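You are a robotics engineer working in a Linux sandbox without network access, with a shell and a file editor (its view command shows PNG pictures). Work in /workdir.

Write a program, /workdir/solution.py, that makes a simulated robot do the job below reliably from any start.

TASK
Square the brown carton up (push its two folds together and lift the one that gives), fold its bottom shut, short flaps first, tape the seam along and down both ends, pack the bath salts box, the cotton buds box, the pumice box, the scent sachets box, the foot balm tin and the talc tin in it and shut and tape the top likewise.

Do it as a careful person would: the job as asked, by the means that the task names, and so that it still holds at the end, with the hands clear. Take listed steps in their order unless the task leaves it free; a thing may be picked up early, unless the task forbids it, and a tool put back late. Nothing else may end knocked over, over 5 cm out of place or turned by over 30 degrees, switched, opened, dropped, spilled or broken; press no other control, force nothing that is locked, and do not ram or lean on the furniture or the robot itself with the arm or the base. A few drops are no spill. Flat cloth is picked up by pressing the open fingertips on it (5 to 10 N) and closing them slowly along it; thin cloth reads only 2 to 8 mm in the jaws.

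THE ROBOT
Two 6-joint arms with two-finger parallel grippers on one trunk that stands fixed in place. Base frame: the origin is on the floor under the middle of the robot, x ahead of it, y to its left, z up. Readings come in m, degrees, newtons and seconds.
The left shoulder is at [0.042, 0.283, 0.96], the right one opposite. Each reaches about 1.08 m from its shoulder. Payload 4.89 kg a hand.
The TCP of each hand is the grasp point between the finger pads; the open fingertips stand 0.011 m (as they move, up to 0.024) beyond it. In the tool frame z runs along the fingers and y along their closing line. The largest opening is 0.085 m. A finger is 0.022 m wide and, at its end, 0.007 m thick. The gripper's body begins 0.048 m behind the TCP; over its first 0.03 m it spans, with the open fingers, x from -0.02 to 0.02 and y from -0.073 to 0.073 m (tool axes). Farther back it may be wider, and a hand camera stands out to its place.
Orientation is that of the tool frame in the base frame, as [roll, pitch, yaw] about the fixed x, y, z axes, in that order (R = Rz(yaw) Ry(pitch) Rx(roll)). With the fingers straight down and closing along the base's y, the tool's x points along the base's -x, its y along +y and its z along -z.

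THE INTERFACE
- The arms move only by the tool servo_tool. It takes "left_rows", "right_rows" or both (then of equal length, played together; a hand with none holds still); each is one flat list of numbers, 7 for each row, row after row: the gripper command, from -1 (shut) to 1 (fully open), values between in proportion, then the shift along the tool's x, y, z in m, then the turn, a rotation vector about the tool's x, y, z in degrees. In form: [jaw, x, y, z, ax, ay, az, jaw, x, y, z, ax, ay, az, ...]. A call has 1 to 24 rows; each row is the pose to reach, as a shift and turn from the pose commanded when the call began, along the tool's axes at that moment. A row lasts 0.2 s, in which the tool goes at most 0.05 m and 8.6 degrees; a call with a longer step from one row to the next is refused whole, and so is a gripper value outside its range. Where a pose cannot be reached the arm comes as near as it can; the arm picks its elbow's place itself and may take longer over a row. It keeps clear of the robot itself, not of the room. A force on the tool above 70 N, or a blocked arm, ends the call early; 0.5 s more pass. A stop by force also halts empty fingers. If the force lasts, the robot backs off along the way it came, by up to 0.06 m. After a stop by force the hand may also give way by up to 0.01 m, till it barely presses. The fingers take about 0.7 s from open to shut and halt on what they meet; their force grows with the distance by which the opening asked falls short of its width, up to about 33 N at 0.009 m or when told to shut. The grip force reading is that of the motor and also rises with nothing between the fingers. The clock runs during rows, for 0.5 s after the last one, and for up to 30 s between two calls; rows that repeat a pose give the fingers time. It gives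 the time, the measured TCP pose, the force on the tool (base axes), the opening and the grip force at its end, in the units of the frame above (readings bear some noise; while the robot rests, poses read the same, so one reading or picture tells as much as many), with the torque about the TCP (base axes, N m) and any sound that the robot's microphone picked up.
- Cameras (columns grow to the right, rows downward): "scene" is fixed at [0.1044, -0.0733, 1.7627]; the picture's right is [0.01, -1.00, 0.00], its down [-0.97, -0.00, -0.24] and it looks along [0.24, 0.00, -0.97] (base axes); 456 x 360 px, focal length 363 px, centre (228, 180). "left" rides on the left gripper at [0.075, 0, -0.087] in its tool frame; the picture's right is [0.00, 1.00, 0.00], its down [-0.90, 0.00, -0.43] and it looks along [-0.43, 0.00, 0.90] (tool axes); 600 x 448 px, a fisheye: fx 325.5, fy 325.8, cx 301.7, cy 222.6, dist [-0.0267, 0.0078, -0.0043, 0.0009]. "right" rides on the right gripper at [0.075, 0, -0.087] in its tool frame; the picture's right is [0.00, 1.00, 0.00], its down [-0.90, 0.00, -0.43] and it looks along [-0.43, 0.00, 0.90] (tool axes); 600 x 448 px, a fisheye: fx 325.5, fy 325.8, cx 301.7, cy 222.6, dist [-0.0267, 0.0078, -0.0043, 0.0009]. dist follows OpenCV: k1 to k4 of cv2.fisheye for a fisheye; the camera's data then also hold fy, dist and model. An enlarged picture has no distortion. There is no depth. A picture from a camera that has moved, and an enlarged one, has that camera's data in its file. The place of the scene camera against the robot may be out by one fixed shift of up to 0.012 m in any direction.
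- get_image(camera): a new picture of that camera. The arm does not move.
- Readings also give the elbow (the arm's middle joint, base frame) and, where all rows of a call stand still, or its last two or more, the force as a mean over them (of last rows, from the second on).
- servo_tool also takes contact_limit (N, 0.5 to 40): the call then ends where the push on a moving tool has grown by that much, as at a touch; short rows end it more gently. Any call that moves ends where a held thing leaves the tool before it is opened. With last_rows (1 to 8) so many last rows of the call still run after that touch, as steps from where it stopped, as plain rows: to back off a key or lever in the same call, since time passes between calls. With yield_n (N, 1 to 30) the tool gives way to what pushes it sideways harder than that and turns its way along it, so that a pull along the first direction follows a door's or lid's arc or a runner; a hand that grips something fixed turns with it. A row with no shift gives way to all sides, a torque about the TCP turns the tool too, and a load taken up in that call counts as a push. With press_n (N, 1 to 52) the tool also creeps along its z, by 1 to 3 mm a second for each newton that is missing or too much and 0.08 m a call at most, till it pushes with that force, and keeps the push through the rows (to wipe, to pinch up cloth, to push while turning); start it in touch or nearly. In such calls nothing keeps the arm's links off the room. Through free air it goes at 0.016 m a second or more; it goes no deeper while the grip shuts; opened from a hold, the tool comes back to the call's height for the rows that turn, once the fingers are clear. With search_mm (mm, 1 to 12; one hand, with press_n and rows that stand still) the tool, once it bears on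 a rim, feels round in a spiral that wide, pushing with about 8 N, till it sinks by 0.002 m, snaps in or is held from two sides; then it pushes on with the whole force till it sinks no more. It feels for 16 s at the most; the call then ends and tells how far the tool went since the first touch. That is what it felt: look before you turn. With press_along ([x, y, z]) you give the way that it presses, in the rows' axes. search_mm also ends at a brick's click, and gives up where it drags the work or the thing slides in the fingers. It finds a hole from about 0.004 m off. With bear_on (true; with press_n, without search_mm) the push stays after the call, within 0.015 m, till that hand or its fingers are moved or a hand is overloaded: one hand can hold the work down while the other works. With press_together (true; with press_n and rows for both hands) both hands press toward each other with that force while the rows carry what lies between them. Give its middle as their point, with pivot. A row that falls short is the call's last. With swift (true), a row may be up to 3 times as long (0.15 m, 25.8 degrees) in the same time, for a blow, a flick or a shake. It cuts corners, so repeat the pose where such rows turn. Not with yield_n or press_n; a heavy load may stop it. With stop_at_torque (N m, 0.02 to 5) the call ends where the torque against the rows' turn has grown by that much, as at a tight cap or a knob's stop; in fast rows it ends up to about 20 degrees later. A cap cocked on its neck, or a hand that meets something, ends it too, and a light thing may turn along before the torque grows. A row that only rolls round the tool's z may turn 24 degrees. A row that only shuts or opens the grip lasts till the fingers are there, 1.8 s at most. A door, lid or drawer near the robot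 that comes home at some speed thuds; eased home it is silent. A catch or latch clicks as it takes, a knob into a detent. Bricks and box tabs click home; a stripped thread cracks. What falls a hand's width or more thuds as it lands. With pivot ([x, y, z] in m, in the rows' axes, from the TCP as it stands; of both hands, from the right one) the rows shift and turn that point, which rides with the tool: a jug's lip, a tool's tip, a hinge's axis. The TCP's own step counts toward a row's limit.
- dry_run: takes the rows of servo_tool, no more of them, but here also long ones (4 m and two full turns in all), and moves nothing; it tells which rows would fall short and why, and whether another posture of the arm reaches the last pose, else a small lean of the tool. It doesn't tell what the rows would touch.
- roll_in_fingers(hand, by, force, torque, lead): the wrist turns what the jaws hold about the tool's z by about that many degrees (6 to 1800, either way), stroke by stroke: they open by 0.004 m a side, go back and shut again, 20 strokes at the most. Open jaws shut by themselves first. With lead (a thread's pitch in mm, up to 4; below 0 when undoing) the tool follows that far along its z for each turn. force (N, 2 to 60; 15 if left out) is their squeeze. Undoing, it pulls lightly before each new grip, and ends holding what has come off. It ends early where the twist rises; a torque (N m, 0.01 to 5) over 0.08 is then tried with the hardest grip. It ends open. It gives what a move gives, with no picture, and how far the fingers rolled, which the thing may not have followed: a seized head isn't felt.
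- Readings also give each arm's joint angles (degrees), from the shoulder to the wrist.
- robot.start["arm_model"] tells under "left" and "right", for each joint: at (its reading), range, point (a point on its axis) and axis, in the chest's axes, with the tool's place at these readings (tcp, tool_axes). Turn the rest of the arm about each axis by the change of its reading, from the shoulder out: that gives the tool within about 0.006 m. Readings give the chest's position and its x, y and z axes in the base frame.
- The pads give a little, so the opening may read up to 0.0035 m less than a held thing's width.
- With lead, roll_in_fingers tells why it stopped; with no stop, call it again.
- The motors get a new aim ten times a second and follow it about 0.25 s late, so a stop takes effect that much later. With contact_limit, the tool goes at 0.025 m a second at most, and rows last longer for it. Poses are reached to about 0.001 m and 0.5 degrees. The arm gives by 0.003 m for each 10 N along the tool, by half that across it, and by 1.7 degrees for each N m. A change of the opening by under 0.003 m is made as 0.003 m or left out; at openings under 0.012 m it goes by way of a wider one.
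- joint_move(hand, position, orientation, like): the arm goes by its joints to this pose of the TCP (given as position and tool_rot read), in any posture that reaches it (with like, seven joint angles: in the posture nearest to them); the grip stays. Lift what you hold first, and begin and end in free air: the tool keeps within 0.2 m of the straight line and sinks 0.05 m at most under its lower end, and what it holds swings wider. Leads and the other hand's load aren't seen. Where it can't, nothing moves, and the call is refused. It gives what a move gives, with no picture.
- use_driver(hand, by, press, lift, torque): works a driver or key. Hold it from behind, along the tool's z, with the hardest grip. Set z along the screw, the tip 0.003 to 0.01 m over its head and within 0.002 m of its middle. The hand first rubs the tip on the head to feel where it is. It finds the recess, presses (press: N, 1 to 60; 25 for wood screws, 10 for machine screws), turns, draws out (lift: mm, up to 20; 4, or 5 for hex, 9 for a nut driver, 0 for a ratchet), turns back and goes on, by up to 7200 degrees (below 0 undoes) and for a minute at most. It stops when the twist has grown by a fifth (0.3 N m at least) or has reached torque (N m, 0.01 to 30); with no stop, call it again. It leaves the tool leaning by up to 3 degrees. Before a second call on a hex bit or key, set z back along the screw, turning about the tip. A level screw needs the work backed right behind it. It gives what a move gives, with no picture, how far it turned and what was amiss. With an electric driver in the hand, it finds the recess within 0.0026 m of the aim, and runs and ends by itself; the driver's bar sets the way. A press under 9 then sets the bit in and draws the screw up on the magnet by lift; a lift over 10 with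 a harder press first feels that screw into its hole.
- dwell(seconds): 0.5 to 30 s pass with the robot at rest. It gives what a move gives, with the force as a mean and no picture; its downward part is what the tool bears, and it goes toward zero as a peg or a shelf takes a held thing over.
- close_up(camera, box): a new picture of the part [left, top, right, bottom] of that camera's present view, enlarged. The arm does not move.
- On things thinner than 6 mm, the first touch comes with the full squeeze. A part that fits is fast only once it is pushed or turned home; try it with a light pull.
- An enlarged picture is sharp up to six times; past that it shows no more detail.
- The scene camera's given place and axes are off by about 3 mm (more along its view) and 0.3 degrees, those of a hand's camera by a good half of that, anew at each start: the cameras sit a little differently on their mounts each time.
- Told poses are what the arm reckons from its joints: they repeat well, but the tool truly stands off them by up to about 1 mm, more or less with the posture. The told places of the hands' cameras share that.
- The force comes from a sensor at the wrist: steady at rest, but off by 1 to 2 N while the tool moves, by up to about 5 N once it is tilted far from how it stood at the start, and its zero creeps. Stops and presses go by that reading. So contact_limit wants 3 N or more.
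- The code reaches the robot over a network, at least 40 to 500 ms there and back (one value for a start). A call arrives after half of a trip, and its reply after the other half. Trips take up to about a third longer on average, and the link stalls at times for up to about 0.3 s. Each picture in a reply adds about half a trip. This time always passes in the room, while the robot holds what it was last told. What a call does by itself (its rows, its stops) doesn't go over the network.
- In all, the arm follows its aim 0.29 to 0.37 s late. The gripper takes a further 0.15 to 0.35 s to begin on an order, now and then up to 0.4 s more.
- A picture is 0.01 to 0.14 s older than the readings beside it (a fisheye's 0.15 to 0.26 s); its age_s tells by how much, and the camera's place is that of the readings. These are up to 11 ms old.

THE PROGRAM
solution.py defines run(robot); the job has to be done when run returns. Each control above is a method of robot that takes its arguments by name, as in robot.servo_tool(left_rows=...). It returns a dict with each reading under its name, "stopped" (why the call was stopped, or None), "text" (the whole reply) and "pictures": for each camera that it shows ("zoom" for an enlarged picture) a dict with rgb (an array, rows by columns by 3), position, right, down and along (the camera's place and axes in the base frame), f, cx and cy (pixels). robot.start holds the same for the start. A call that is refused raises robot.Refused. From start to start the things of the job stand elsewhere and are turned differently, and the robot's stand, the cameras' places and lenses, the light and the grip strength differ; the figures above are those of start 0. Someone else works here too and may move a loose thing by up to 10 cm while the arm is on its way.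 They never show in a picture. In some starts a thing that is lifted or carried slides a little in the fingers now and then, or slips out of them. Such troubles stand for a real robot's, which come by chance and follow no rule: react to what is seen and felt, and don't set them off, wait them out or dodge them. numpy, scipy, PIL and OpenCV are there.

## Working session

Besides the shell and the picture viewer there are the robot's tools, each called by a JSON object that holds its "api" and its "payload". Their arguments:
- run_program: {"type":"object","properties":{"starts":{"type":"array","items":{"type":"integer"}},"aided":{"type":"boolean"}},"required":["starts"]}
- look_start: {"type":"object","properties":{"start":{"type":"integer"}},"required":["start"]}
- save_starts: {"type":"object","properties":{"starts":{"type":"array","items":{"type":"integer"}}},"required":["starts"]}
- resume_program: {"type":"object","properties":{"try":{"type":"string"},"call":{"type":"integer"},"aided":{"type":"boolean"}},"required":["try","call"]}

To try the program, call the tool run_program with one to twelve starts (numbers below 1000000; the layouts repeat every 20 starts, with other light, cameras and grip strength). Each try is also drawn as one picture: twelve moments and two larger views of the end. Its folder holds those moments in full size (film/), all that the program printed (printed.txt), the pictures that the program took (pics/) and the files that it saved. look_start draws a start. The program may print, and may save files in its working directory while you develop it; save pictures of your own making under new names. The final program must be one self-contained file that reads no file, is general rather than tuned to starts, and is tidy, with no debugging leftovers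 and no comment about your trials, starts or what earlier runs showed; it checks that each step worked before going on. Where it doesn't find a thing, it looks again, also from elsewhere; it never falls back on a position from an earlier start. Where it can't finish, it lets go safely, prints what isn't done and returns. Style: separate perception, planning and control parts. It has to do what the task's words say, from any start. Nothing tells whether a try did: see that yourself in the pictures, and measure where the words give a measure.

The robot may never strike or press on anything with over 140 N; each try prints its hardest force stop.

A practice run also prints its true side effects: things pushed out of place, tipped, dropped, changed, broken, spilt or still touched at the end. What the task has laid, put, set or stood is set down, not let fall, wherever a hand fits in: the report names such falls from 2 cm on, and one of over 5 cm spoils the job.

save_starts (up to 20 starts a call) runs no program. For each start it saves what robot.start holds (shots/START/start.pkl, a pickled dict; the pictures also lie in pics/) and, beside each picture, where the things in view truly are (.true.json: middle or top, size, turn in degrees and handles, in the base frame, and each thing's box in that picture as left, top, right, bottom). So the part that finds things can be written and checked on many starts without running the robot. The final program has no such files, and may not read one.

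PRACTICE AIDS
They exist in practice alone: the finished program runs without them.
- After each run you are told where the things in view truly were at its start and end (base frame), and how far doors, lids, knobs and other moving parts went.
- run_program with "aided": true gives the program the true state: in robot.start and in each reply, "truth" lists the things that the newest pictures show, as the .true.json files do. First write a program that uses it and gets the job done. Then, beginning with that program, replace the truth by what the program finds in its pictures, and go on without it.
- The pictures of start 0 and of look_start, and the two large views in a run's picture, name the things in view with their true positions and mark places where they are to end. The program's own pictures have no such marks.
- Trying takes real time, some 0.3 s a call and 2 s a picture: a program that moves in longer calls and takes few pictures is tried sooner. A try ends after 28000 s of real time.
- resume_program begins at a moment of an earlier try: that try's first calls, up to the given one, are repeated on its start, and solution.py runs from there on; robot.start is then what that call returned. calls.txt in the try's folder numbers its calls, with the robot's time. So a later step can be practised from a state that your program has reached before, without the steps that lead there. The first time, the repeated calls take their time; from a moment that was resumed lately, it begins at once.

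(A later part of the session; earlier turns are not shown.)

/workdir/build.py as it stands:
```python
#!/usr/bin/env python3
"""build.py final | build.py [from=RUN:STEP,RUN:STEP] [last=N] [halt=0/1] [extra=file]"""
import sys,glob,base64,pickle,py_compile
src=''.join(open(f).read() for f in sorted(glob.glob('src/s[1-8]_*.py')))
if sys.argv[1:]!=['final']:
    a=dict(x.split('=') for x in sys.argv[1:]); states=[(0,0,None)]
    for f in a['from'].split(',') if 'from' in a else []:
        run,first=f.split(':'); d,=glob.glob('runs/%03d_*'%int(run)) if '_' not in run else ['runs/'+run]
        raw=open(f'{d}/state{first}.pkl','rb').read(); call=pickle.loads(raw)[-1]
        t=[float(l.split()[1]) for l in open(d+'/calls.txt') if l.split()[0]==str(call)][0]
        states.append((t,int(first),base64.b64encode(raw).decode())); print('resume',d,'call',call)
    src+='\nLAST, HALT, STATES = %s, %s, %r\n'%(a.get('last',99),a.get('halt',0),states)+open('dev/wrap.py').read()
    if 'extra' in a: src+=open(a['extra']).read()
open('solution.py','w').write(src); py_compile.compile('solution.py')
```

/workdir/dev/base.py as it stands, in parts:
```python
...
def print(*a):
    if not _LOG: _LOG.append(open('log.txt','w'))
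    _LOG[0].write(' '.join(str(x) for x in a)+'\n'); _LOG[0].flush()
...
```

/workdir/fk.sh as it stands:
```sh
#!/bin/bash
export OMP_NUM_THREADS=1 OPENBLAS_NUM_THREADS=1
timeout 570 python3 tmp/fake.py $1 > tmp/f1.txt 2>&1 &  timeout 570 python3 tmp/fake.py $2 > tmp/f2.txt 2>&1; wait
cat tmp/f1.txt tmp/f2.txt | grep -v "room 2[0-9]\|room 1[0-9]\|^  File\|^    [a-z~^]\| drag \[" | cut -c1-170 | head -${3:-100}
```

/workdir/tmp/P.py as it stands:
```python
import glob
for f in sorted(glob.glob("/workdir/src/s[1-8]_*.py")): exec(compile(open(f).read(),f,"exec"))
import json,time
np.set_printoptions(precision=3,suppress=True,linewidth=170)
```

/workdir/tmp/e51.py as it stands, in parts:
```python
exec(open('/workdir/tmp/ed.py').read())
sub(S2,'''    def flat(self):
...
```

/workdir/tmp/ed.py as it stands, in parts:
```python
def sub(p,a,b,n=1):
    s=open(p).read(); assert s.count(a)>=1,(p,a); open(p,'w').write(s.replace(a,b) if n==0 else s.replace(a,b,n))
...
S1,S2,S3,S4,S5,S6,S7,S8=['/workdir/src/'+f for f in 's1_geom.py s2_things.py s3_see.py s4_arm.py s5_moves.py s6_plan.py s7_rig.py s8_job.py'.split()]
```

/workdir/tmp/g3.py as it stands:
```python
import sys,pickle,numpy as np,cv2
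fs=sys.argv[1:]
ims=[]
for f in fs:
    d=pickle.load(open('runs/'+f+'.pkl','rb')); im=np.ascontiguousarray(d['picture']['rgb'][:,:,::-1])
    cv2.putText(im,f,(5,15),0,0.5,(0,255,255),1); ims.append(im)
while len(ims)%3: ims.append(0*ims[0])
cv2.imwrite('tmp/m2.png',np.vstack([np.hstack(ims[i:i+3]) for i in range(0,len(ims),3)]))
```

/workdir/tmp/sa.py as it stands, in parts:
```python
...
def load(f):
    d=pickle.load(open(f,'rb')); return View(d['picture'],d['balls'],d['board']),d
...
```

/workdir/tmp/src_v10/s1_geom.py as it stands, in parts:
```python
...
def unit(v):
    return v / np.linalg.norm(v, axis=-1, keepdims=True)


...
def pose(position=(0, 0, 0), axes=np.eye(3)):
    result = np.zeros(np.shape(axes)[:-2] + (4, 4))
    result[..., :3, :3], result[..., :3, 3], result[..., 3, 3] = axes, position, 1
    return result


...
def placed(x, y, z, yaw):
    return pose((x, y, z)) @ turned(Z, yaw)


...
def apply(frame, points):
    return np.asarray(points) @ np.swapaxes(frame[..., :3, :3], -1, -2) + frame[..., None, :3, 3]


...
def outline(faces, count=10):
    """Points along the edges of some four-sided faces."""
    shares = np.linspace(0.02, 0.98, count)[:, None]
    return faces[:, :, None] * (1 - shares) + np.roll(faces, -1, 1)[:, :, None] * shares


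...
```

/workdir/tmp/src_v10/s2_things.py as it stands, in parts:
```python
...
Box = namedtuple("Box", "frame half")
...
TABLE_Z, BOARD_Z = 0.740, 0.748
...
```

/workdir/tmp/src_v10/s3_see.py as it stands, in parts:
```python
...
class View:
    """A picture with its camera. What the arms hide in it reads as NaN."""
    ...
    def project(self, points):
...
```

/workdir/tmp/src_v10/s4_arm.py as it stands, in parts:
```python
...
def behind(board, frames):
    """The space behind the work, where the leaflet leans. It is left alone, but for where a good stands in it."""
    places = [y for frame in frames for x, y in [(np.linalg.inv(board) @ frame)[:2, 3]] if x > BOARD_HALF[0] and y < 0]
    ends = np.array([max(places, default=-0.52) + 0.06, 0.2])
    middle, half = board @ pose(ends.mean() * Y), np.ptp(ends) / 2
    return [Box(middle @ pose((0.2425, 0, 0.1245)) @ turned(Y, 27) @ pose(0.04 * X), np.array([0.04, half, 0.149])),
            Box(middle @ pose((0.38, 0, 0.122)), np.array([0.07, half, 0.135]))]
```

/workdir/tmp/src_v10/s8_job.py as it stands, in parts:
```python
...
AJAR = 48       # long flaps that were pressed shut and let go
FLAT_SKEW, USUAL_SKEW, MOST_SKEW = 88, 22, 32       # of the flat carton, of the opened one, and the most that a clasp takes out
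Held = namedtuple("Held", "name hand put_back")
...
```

View /workdir/runs/055_start63/film/06_552s.png

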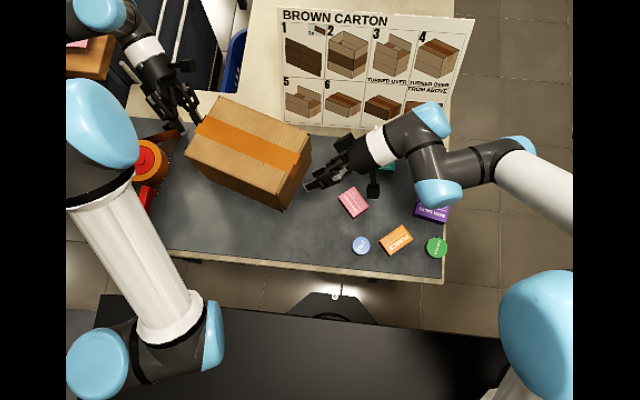

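```bash
cd /workdir && cat tmp/pt.py | head -20; sed -n 1,80p src/s3_see.py; cat dev/wrap.py | head -90
```

```text
exec(open('tmp/P.py').read())
import pickle
L=json.load(open('tmp/layouts.json'))
def balls_of(r):
    out=[]
    for h in HANDS:
        a=Arm(h,np.delete(r[h+'_joint angles'],2),r[h+'_opening']); out+= [a.links,a.end]
    return np.concatenate(out)
def draw(view,faces,im=None,col=(0,255,0)):
    if im is None: im=np.nan_to_num(view.rgb[:,:,::-1],nan=60).astype(np.uint8).copy()
    for poly in view.project(outline(faces).reshape(len(faces),-1,3)): cv2.polylines(im,[np.int32(np.clip(poly,-3000,3000)*16)],True,col,1,cv2.LINE_AA,4)
    return im
def loadpic(f):
    d=json.load(open(f[:-4]+'.json')); d['rgb']=cv2.imread(f)[:,:,::-1].copy(); return d
def err(frame,t,sym=180):
    return '%.0f,%.0f,%.1f'%((frame[0,3]-t['centre'][0])*1e3,(frame[1,3]-t['centre'][1])*1e3,(yaw_of(frame)-t['yaw']+sym/2)%sym-sym/2)
# ======================================================================================
# Perception
# ======================================================================================

CHROMA = np.array([[1, 0], [-0.5, 0.866], [-0.5, -0.866]], np.float32)
COARSE, FINE = np.array([0.04, 0.025, 0.012]), np.array([0.012, 0.006, 0.004, 0.004])    # how far edges are sought, round by round
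Found = namedtuple("Found", "thing support merit")    # support: the share of its outline that the pictures bear out
SURE, CERTAIN = 0.62, 0.78      # support from which a thing counts as found where it is sought, and where not


class View:
    """A picture with its camera. What the arms hide in it reads as NaN."""

    def __init__(self, picture, balls=np.zeros((0, 4)), board=None):
        self.origin = np.array(picture["position"], float)
        self.axes = Rotation.from_matrix(np.column_stack([picture[axis] for axis in ("right", "down", "along")])).as_matrix()
        self.focal = np.array([picture["f"], picture.get("fy", picture["f"])])
        self.centre = np.array([picture["cx"], picture["cy"]]) - 0.5
        self.warp = picture["dist"] if picture.get("model") == "fisheye" else None
        self.rgb = cv2.GaussianBlur(np.float32(picture["rgb"]), (0, 0), 0.7)
        self.tint, self.grey, self.cache = np.zeros(2, np.float32), 130.0, {}
        hidden = np.uint8(self.rgb.max(-1) < 12) | self.cover(self.rims(balls))
        self.rgb[cv2.dilate(hidden, np.ones((5, 5), np.uint8)) > 0] = np.nan
        if board is not None:
            self.balance(board)

    def project(self, points):
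        local = (points - self.origin) @ self.axes
        if self.warp is None:
            return self.centre + self.focal * local[..., :2] / np.maximum(local[..., 2:], 0.01)
        aside = np.linalg.norm(local[..., :2], axis=-1, keepdims=True) + 1e-9
        angle = np.minimum(np.arctan2(aside, local[..., 2:]), 1.9)
        angle = angle * (1 + sum(k * angle ** (2 * power + 2) for power, k in enumerate(self.warp)))
        return self.centre + self.focal * angle * local[..., :2] / aside

    def rims(self, balls):
        """The outlines of those balls that lie before the camera, as rings of directions."""
        away = balls[:, :3] - self.origin
        distance = np.linalg.norm(away, axis=-1)
        before = (distance > balls[:, 3] + 0.01) & (away @ self.axes[:, 2] > 0.1 * distance)
        ahead, spread = unit(away[before])[:, None], (balls[:, 3] / distance)[before, None, None]
        first, angles = unit(np.cross(ahead, (0.3, 0.9, 0.1))), np.arange(0, 360, 30)[:, None]
        ring = first * cos(angles) + np.cross(ahead, first) * sin(angles)
        return self.origin + ahead * np.sqrt(1 - spread ** 2) + ring * spread

    def cover(self, polygons):
        mask = np.zeros(self.rgb.shape[:2], np.uint8)
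        for polygon in np.int32(np.clip(self.project(polygons), -3000, 3000) * 16):
            cv2.fillPoly(mask, [polygon], 1, shift=4)
        return mask

    def without(self, faces):
        """A copy that leaves out the parts of the picture that show some known faces."""
        view = copy(self)
        hidden = cv2.dilate(self.cover(outline(faces).reshape(len(faces), -1, 3)), np.ones((7, 7), np.uint8))
        view.rgb, view.cache = np.where(hidden[..., None], np.float32(np.nan), self.rgb), {}
        return view

    def balance(self, board):
        """Take the grey board as the measure of the light's colour and strength."""
        colours = self.colours(apply(board, grid(BOARD_HALF - 0.01, 0.015))).reshape(-1, 3)
        colours = colours[np.linalg.norm(np.nan_to_num(chroma(colours), nan=1), axis=-1) < 0.08]
        if len(colours) > 30:
            self.tint, self.grey = np.median(chroma(colours), 0), np.median(colours)
            self.cache.clear()

    def colours(self, points):
        return sample(self.rgb, self.project(points))

    def likeness(self, colour):
        """An image of how much each pixel is of a colour, from 0 to 1; gloss may turn it white."""
        if colour not in self.cache:
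            if colour.hue is None:
                value = 1.6 - self.rgb.mean(-1) / 140
            else:
                along, off = np.moveaxis((chroma(self.rgb) - self.tint) @ np.float32(turned(Z, colour.hue)[:2, :2]), -1, 0)
                value = (along - np.abs(off) * colour.strict) / colour.depth
            if colour.glossy:
                value = np.maximum(value, 0) + np.clip((self.rgb.min(-1) - self.grey - 25) / max(215 - self.grey, 40), 0, 1)
            self.cache[colour] = np.float32(np.clip(value, 0, 1))


# ---- development wrapper
import pickle, base64, sys, time, traceback, json
np.set_printoptions(precision=1, suppress=True, linewidth=200)
_log = open("log.txt", "w")
_job = None
def log(*a):
    _log.write("%d %.0f " % (Spy.calls, Spy.time) + " ".join(str(x) for x in a) + "\n"); _log.flush()
def mm(v): return np.round(np.asarray(v) * 1e3, 1)
class Spy:
    calls, time, truth, last = 0, 0, {}, None
    def __init__(s, robot): s.robot, s.start, s.Refused = robot, robot.start, robot.Refused
    def __getattr__(s, name):
        def call(**kw):
            r = getattr(s.robot, name)(**kw); Spy.calls += 1; Spy.time = r.get("time_s", Spy.time); Spy.last = r
            for t in r.get("truth") or []: Spy.truth[t["name"]] = dict(t, call=Spy.calls)
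            for l in r["text"].split("\n"):
                if not l.startswith(("left_", "right_", "time_s", "chest", "left joints", "right joints", "stops so far", "taken", "hardest press", "heard: rip")) or "snap" in l: log("  MSG", l[:230])
            return r
        return call
def caller():
    return "/".join(f.name for f in traceback.extract_stack()[:-2] if f.name not in ("_run_module_as_main", "_run_code", "run", "attempt", "<lambda>", "<module>", "_attempt", "_w", "<genexpr>"))[-45:]
_play = Rig.play
def play(self, rows, step=ROW_SHIFT, rest=0, touch=None):
    try: return _play(self, rows, step, rest, touch)
    finally:
        c = caller()
        if "follow" not in c:
            log(c, *["%s z%.0f e%.1f F%s T%s o%.1f g%.0f" % (h[0], self.tool(h)[2, 3] * 1e3, apart(self.tool(h), self.aim[h].tool)[0] * 1e3, self.force(h), np.round(np.array(self.reading[h + "_wrist_torque"]) * 10, 1), self.opening(h) * 1e3, self.reading[h + "_grasp_force"]) for h in HANDS if any(h in r for r in rows)])
Rig.play = play
_bear = Rig.bear
def bear(self, h, force):
    _bear(self, h, force); log(caller(), "bear z%.0f F%s T%s" % (self.tool(h)[2, 3] * 1e3, self.force(h), np.round(np.array(self.reading[h + "_wrist_torque"]) * 10, 1)))
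Rig.bear = bear
_follow = Rig.follow
def follow(self, path, openings):
    ok = _follow(self, path, openings)
    cross = [h for i, h in enumerate(HANDS) if path[:, i, 4].min() * path[:, i, 4].max() < 0]
    if not ok: log("  joints", np.array([self.joints(h) for h in HANDS]).ravel())
    if cross or not ok: log("  route", "ok" if ok else "OFF", "crossing", cross, np.array([self.joints(h) for h in HANDS]).ravel() - path[-1].ravel())
    return ok
Rig.follow = follow
_view = Rig.picture
def view(self, camera):
    v = _view(self, camera); sc = _job.scene; board = sc.board
    pickle.dump(dict(picture=Spy.last["pictures"][camera], balls=np.concatenate([self.arm(h).balls[0] for h in HANDS]), board=board, truth=Spy.last.get("truth"), who=caller(),
                     carton=tuple(sc.carton) if sc.carton else None, frames=dict(sc.frames), packed=list(_job.packed)), open("v%04d.pkl" % Spy.calls, "wb"))
    return v
Rig.picture = view
def true_carton():
    T = {k: v for k, v in Spy.truth.items() if v["call"] >= Spy.calls - 1}; g = lambda n: np.array(T["brown carton" + n]["centre"]) if "brown carton" + n in T else None
    s = ""
    for a, b in ((" left wall", " right wall"), ("", " back wall")):
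        if g(a) is not None and g(b) is not None: d = g(a) - g(b); s += " c%s dir %.1f" % (mm((g(a) + g(b)) / 2), np.degrees(np.arctan2(d[1], d[0])))
    return s + " " + " ".join("%s=%.0f" % ("".join({"back": "k", "bottom": "B"}.get(w, w[0]) for w in k.split()[2:]), v["now"]) for k, v in sorted(T.items()) if "now" in v and k.startswith("brown"))
def described(name, frame):
    t = Spy.truth.get("red tape gun" if name == GUN else name)
    s = "%s %s %.1f" % (name, mm(frame[:2, 3]), yaw_of(frame))
    return s + (" err %s %.1f" % (mm(frame[:2, 3] - t["centre"][:2]), (yaw_of(frame) - t["yaw"] + 90) % 180 - 90) if t else "")
def spy_on(name, say):
    inner = globals()[name]
    def _w(*a, **k):
        t0 = time.process_time(); r = inner(*a, **k); s = say(r, *a)
        if s: log(name, s, "(%.1fs)" % (time.process_time() - t0))
        return r
    globals()[name] = _w
spy_on("find_carton", lambda r, v, c, *a: "sup %.2f merit %.2f %s yaw %.1f skew %.1f roll %d %s %s moved %s | %s" % (r.support, r.merit, mm(r.thing[:2]), r.thing.yaw, r.thing.skew, c.roll, np.int32(c.top), np.int32(c.bottom), mm(np.subtract(r.thing[:2], c[:2])), true_carton()))
spy_on("search", lambda r, v, b, n, *a: "sup %.2f merit %.2f up %.2f %s" % (r.support, r.merit, r.thing[2, 2], described(n, r.thing)))
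spy_on("plan_carry", lambda r, *a: "None" if not r[1] else "%.0f %s %.0f roll %d %s" % (r[0] * 1e3, mm(r[1][:2]), r[1].yaw, r[1].roll, np.int32(list(r[2].values())).tolist()))
spy_on("plan_packing", lambda r, n, *a: "take_good" in caller() and "%s %s room %.0f lean %.0f" % (n, list(r[0].bends), r[2] * 1e3, np.degrees(np.arcsin(-r[0].style.tool[0, 2]))))
_slide = Gauge.slide
def slide(self, view):
    r = _slide(self, view); t = Spy.truth.get("red tape gun"); s = ""
    if t and t["call"] >= Spy.calls - 1:
        c, h = apply(np.linalg.inv(_job.rig.tool("left") @ _job.gun_grip), [t["centre"], t["handles"][0]]); s = "true du %.1f dw %.1f" % (c[0] * 1e3, 1e3 * (c[2] + (c[2] - h[2]) * 1.5))
    a, b = apply(r, [GUN_GRIP, GUN_ROLLER]) - [GUN_GRIP, GUN_ROLLER]
    log("gauge du %.1f dw %.1f %s" % (a[0] * 1e3, b[2] * 1e3, s))
    return r
Gauge.slide = slide
spy_on("tape_seen", lambda r, *a: str(np.round(r, 2).tolist()))
_near = Scene.near
def near(self, name, views):
    r = _near(self, name, views)
    if "review" not in caller(): log("near sup %.2f" % r.support, described(name, r.thing))
    return r
Scene.near = near
_review = Scene.review
def review(self, views):
    old = dict(self.frames); _review(self, views)
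```

```bash
cd /workdir && cat > tmp/pin.py <<'E'
exec(open('tmp/pt.py').read())
import glob,sys
P=np.array([0.30,0.68,0.85]); out=[]
for f in glob.glob('runs/055_start*/v0*.pkl')[::1]:
    if int(f[-8:-4])>120 and '63' not in f: continue
    d=pickle.load(open(f,'rb'))
    if d['board'] is None: continue
    p=d['picture']
    W=apply(d['board'],[P-[0,0,BOARD_Z]])[0]; w=W-np.array(p['position']); a=np.degrees(np.arccos(unit(w)@np.array(p['along'])))
    out.append((a,f,np.round(apply(np.linalg.inv(d['board']),[p['position']])[0],2)))
out.sort(key=lambda o:o[0])
for o in out[:24]: print(round(o[0]),o[1],o[2])
E
python3 tmp/pin.py
```

```text
5 runs/055_start69/v0071.pkl [ 0.01 -0.24  0.25]
5 runs/055_start67/v0049.pkl [-0.07 -0.25  0.07]
14 runs/055_start73/v0104.pkl [-0.12 -0.26  0.42]
14 runs/055_start63/v0212.pkl [-0.09 -0.23  0.42]
15 runs/055_start69/v0104.pkl [-0.12 -0.3   0.42]
16 runs/055_start54/v0061.pkl [ 0.02 -0.35  0.25]
16 runs/055_start72/v0099.pkl [-0.12 -0.34  0.42]
16 runs/055_start73/v0069.pkl [ 0.05 -0.23  0.25]
16 runs/055_start67/v0114.pkl [-0.14 -0.41  0.42]
16 runs/055_start54/v0030.pkl [-0.01 -0.24  0.07]
17 runs/055_start69/v0040.pkl [ 0.02 -0.22  0.07]
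19 runs/055_start68/v0040.pkl [-0.03 -0.2   0.1 ]
19 runs/055_start68/v0051.pkl [ 0.03 -0.26  0.42]
19 runs/055_start72/v0363.pkl [-0.12 -0.34  0.35]
19 runs/055_start62/v0071.pkl [ 0.   -0.31  0.25]
21 runs/055_start54/v0008.pkl [-0.08 -0.02  0.3 ]
21 runs/055_start87/v0055.pkl [-0.08 -0.02  0.3 ]
21 runs/055_start87/v0061.pkl [-0.08 -0.02  0.3 ]
21 runs/055_start70/v0008.pkl [-0.07 -0.02  0.3 ]
21 runs/055_start87/v0074.pkl [-0.08 -0.02  0.3 ]
21 runs/055_start62/v0008.pkl [-0.08 -0.02  0.3 ]
21 runs/055_start67/v0095.pkl [-0.06  0.08  0.28]
22 runs/055_start68/v0064.pkl [-0.07 -0.14  0.49]
22 runs/055_start65/v0063.pkl [-0.07 -0.14  0.49]
```

```bash
cd /workdir && python3 tmp/g3.py 055_start69/v0071 055_start73/v0104 055_start54/v0008 055_start68/v0064 055_start63/v0165 055_start67/v0095
```

```text
(no output)
```

View /workdir/tmp/m2.png

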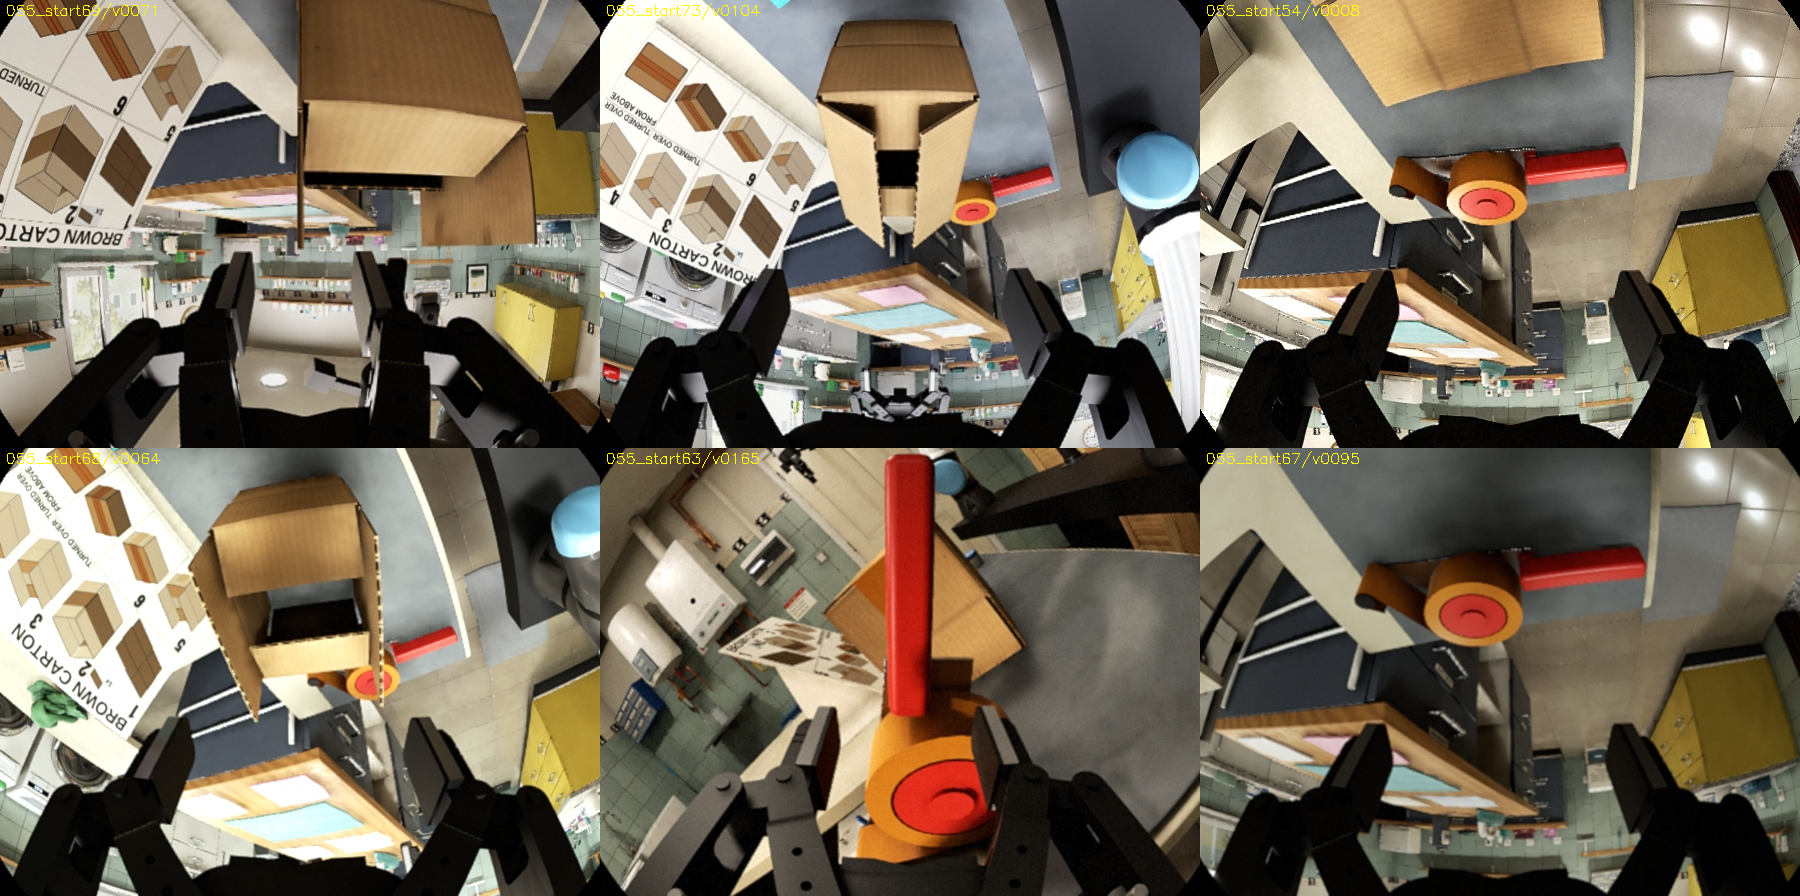

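```bash
cd /workdir && cat > tmp/pin2.py <<'E'
exec(open('tmp/pt.py').read())
from scipy.optimize import least_squares
V={k:pickle.load(open('runs/055_start%s.pkl'%k,'rb')) for k in ('73/v0104','54/v0008','68/v0064','67/v0095','69/v0071')}
C={'near':{'73/v0104':(308,264),'54/v0008':(208,270),'68/v0064':(318,302),'67/v0095':(193,248)},
   'far':{'73/v0104':(187,302),'54/v0008':(38,279),'68/v0064':(190,355),'67/v0095':(17,274),'69/v0071':(147,204)},
   'left':{'73/v0104':(412,348),'54/v0008':(335,357),'68/v0064':(425,432),'67/v0095':(337,364)}}
for n,obs in C.items():
    def res(p): return np.concatenate([View(V[k]['picture']).project(apply(V[k]['board'],[p]))[0]-px for k,px in obs.items()])
    r=least_squares(res,[0.3,0.7,0.1]); print(n,np.round(r.x,3),np.round(r.fun))
E
python3 tmp/pin2.py
```

```text
near [0.294 0.556 0.026] [ 9. -4.  0. -3. -6.  2. -2.  4.]
far [0.669 0.393 0.137] [  2.  -6.  10.  12. -20. -15.   2.   5.   3.  -0.]
left [ 31718.429 185807.309 -19873.651] [ 7.  3. -0.  4. -4. -2. -2. -4.]
```

```bash
cd /workdir && cat > tmp/pin3.py <<'E'
exec(open('tmp/pt.py').read())
import glob
# overlay candidate top on several pictures
c=np.array([float(a) for a in sys.argv[1:4]]); yaw=float(sys.argv[4])
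F=placed(*c,yaw); top=apply(F,[[0,0,0],[0.7,0,0],[0.7,1.2,0],[0,1.2,0]])[None]
fs=['055_start73/v0104','055_start54/v0008','055_start68/v0064','055_start72/v0003','055_start63/v0003','055_start73/v0003']
ims=[]
for f in fs:
    d=pickle.load(open('runs/%s.pkl'%f,'rb')); B=d['board']
    if B is None: B=pickle.load(open(sorted(glob.glob('runs/%s/v*.pkl'%f.split('/')[0]))[12],'rb'))['board']
    v=View(d['picture']); im=np.ascontiguousarray(d['picture']['rgb'][:,:,::-1]); 
    for poly in v.project(outline(apply(B,top),60).reshape(1,-1,3)): cv2.polylines(im,[np.int32(np.clip(poly,-3000,3000)*16)],True,(0,255,0),1,cv2.LINE_AA,4)
    im2=np.zeros((448,600,3),np.uint8); im2[:im.shape[0],:im.shape[1]]=im; ims.append(im2)
cv2.imwrite('tmp/m2.png',np.vstack([np.hstack(ims[i:i+3]) for i in (0,3)]))
E
sed -i 's/^import glob/import glob,sys/' tmp/pin3.py; python3 tmp/pin3.py 0.27 0.5 0.1 0
```

```text
(no output)
```

View /workdir/tmp/m2.png

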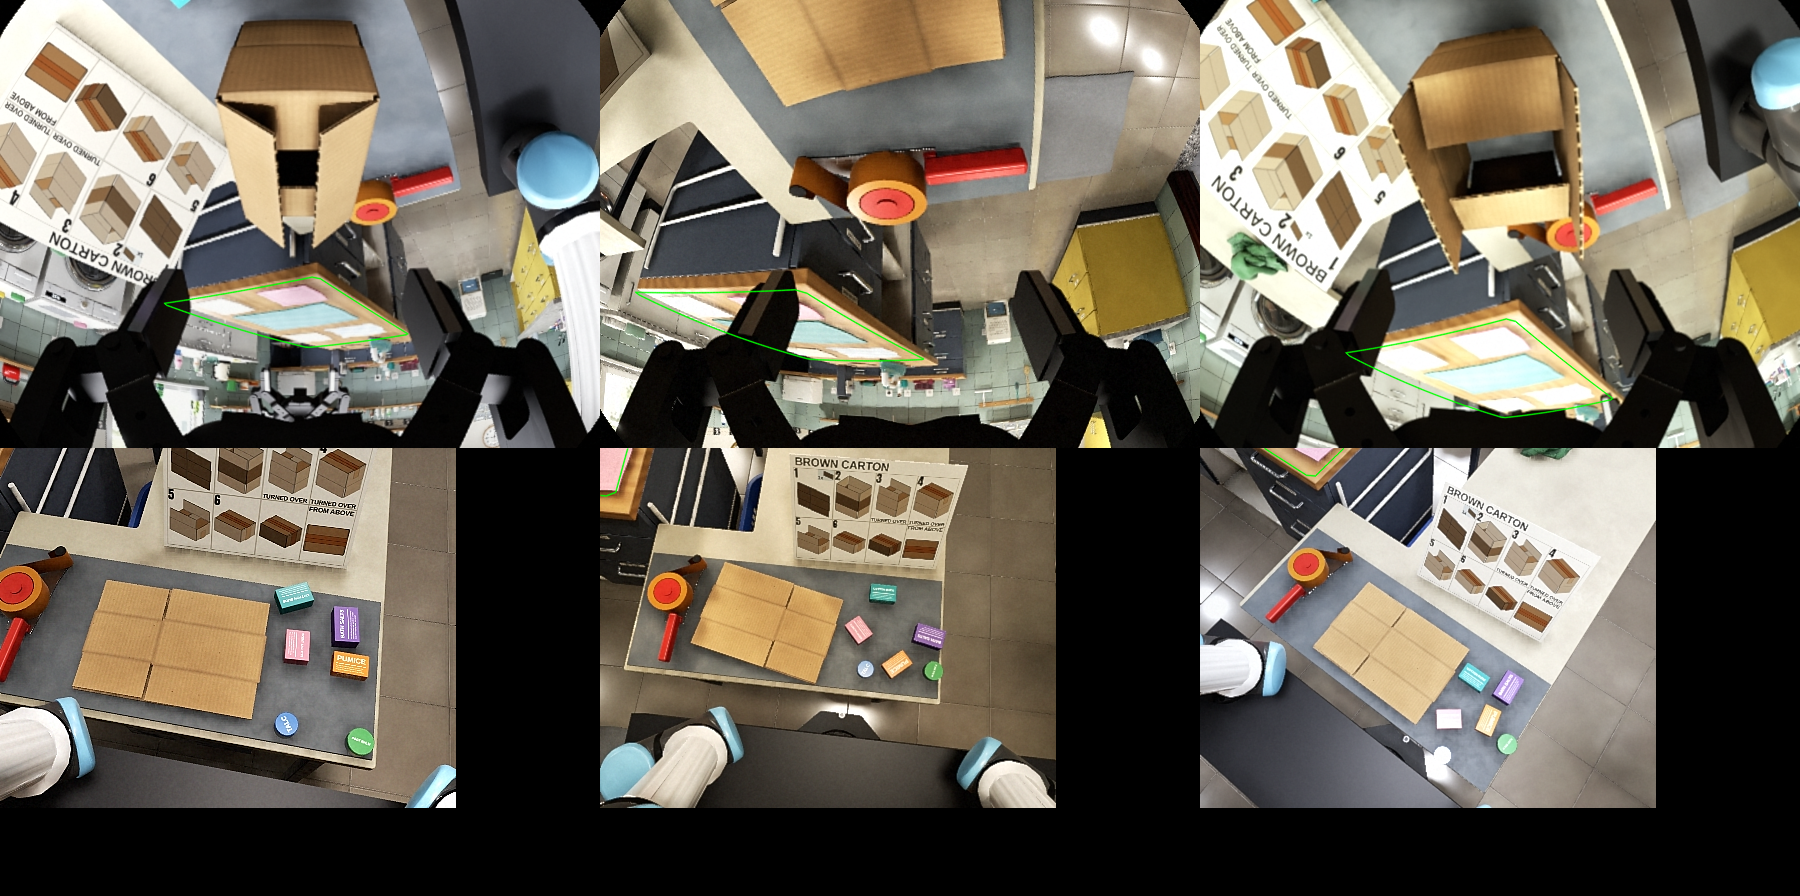

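```bash
cd /workdir && cat > tmp/pin2.py <<'E'
exec(open('tmp/pt.py').read())
from scipy.optimize import least_squares
import glob
obs={'73/v0104':(308,266),'54/v0008':(208,274),'68/v0064':(318,305),'67/v0095':(193,251),'63/v0003':(37,66),'73/v0003':(126,36)}
V={k:pickle.load(open('runs/055_start%s.pkl'%k,'rb')) for k in obs}
for k in V:
    if V[k]['board'] is None: V[k]['board']=pickle.load(open(sorted(glob.glob('runs/055_start%s/v*.pkl'%k.split('/')[0]))[12],'rb'))['board']
def res(p): return np.concatenate([View(V[k]['picture']).project(apply(V[k]['board'],[p]))[0]-px for k,px in obs.items()])
r=least_squares(res,[0.3,0.7,0.1]); print(np.round(r.x,3),np.round(r.fun))
E
python3 tmp/pin2.py; sed -n 126,150p runs/055_start63/log.txt | cut -c1-200
```

```text
[0.246 0.471 0.074] [ 11.  -4.  -3.  -3.  -4.  -4. -10.   3. -10.  -4. -10.  10.]
150 386 empty_hands/let_go/grip l z944 e0.1 F[ 1.6 -0.8 -0.7] T[-0.7  0.7 -2.8] o85.0 g0
153 391 find_carton sup 0.68 merit 2.24 [518.2 244.5] yaw -108.4 skew 0.0 roll 180 [0 0] [90 90] moved [ 3.8 -3.9] |   (0.1s)
153 391 find_carton sup 0.68 merit 2.31 [518.  243.3] yaw -108.5 skew 0.0 roll 180 [0 0] [85 48] moved [ 3.6 -5. ] |   (0.0s)
153 391 search sup 0.45 merit 0.32 up 1.00 tape gun [ 677. -112.] -117.2 (1.0s)
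159 401 near sup 0.89 bath salts box [ 452.  -198.1] 79.6
159 401 near sup 0.89 cotton buds box [564.  -63.3] 89.9
159 401 near sup 0.95 pumice box [ 366.6 -115.9] 130.5
159 401 near sup 0.97 scent sachets box [450.   -5.3] 41.9
159 401 near sup 0.96 foot balm tin [ 360.  -214.2] 3.5
159 401 near sup 0.96 talc tin [343.1 -31.9] -0.6
163 410 near sup 0.05 tape gun [433.6 483.6] 7.5
163 410 search sup 0.77 merit 0.80 up 0.00 tape gun [596.1 524.4] -11.6 (2.1s)
164 419   MSG the left wrist leant on something, up to 25 N
165 419 near sup 0.75 tape gun [594.1 530.9] -9.2
166 420   MSG the left wrist leant on something, up to 33 N
166 420   MSG stopped in row 2 (left hand): the arm was blocked; the commanded pose is now the measured one
166 420 set_right/take_gun l z879 e0.0 F[-0.8 -0.5 -1.1] T[-1.9  0.3 -0.3] o55.3 g0
166 420 SETBACK <run_path>.Setback: stopped in row 2 (left hand): the arm was blocked; the commanded pose is now the measured one ['set_right', 'take_gun', 'play', 'play']
167 426   MSG the left wrist leant on something, up to 13 N
171 433 find_carton sup 0.78 merit 3.20 [516.7 250.9] yaw -108.0 skew 0.0 roll 180 [0 0] [90 90] moved [-1.5  6.5] |   (0.1s)
175 442 search sup 0.92 merit 1.23 up 1.00 bath salts box [ 447.8 -199.5] 78.5 (0.2s)
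175 442 REVIEW moved by [-4.6 -1.5] bath salts box [ 447.8 -199.5] 78.5
181 452 near sup 0.76 bath salts box [ 450.8 -198.5] 78.6
181 452 near sup 0.74 cotton buds box [559.5 -65.9] 89.7
181 452 near sup 0.71 pumice box [ 366.4 -118.3] 131.9
```

```bash
cd /workdir && cat tmp/ed.py tmp/P.py; python3 - <<'E'
exec(open('tmp/ed.py').read())
sub(S4,'''    """The space behind the work, where the leaflet leans. It is left alone, but for where a good stands in it."""''',
'''    """The space behind the work, with the leaflet and the worktop at the left, but not where a good stands."""''')
sub(S4,'''            Box(middle @ pose((0.38, 0, 0.122)), np.array([0.07, half, 0.135]))]''',
'''            Box(middle @ pose((0.38, 0, 0.122)), np.array([0.07, half, 0.135])),
            Box(board @ pose((0.625, 0.955, -0.09)), np.array([0.4, 0.5, 0.2]))]''')
sub(S8,"88, 22, 32 ","88, 22, 34 ")
E
./build.py; ./fk.sh "0 2 3 4 7 9" "10 14 15 16 18 19" 120
```

```text
def sub(p,a,b,n=1):
    s=open(p).read(); assert s.count(a)>=1,(p,a); open(p,'w').write(s.replace(a,b) if n==0 else s.replace(a,b,n))
def cut(p,a,b,new):
    s=open(p).read(); i=s.index(a); j=s.index(b,i); open(p,'w').write(s[:i]+new+s[j:])
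S1,S2,S3,S4,S5,S6,S7,S8=['/workdir/src/'+f for f in 's1_geom.py s2_things.py s3_see.py s4_arm.py s5_moves.py s6_plan.py s7_rig.py s8_job.py'.split()]
import glob
for f in sorted(glob.glob("/workdir/src/s[1-8]_*.py")): exec(compile(open(f).read(),f,"exec"))
import json,time
np.set_printoptions(precision=3,suppress=True,linewidth=170)
start 0
    180   14 <genexpr> room 9 [116] {'left': -1, 'right': 1}
    419   51 pack pumice box ['right'] room 4 lean 24
0 sim 770 s, 255 calls, cpu 61 s; gun lean 0
start 2
2 sim 778 s, 253 calls, cpu 51 s; gun lean 0
start 3
    322   45 carry roll 0 to -60 80 -100 [[45, 28, 1, 1], [45, 38, 1, 1]] room 9
3 sim 828 s, 278 calls, cpu 71 s; gun lean 0
start 4
4 sim 818 s, 267 calls, cpu 80 s; gun lean 0
start 7
     85    4 carry roll -180 to -30 -120 -60 [[60, 28, 1, 1], [90, 38, 1, -1]] room 4
    378   32 carry roll -360 to -30 -80 -60 [[60, 38, 1, 1], [60, 28, 1, 1]] room 8
    568   56 pack cotton buds box ['right'] room 6 lean -24
7 sim 900 s, 297 calls, cpu 81 s; gun lean 14
start 9
    572   63 pack bath salts box ['right'] room 3 lean -24
9 sim 860 s, 284 calls, cpu 86 s; gun lean 0
start 10
    659   48 <genexpr> room 9 [124] {'left': -1, 'right': 1}
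10 sim 782 s, 256 calls, cpu 51 s; gun lean 0
start 14
14 sim 783 s, 257 calls, cpu 54 s; gun lean 0
start 15
15 sim 824 s, 272 calls, cpu 86 s; gun lean 0
start 16
16 sim 801 s, 264 calls, cpu 74 s; gun lean 0
start 18
18 sim 857 s, 284 calls, cpu 88 s; gun lean 0
start 19
    176   15 <genexpr> room 9 [116] {'left': -1, 'right': 1}
19 sim 779 s, 259 calls, cpu 61 s; gun lean 0
```

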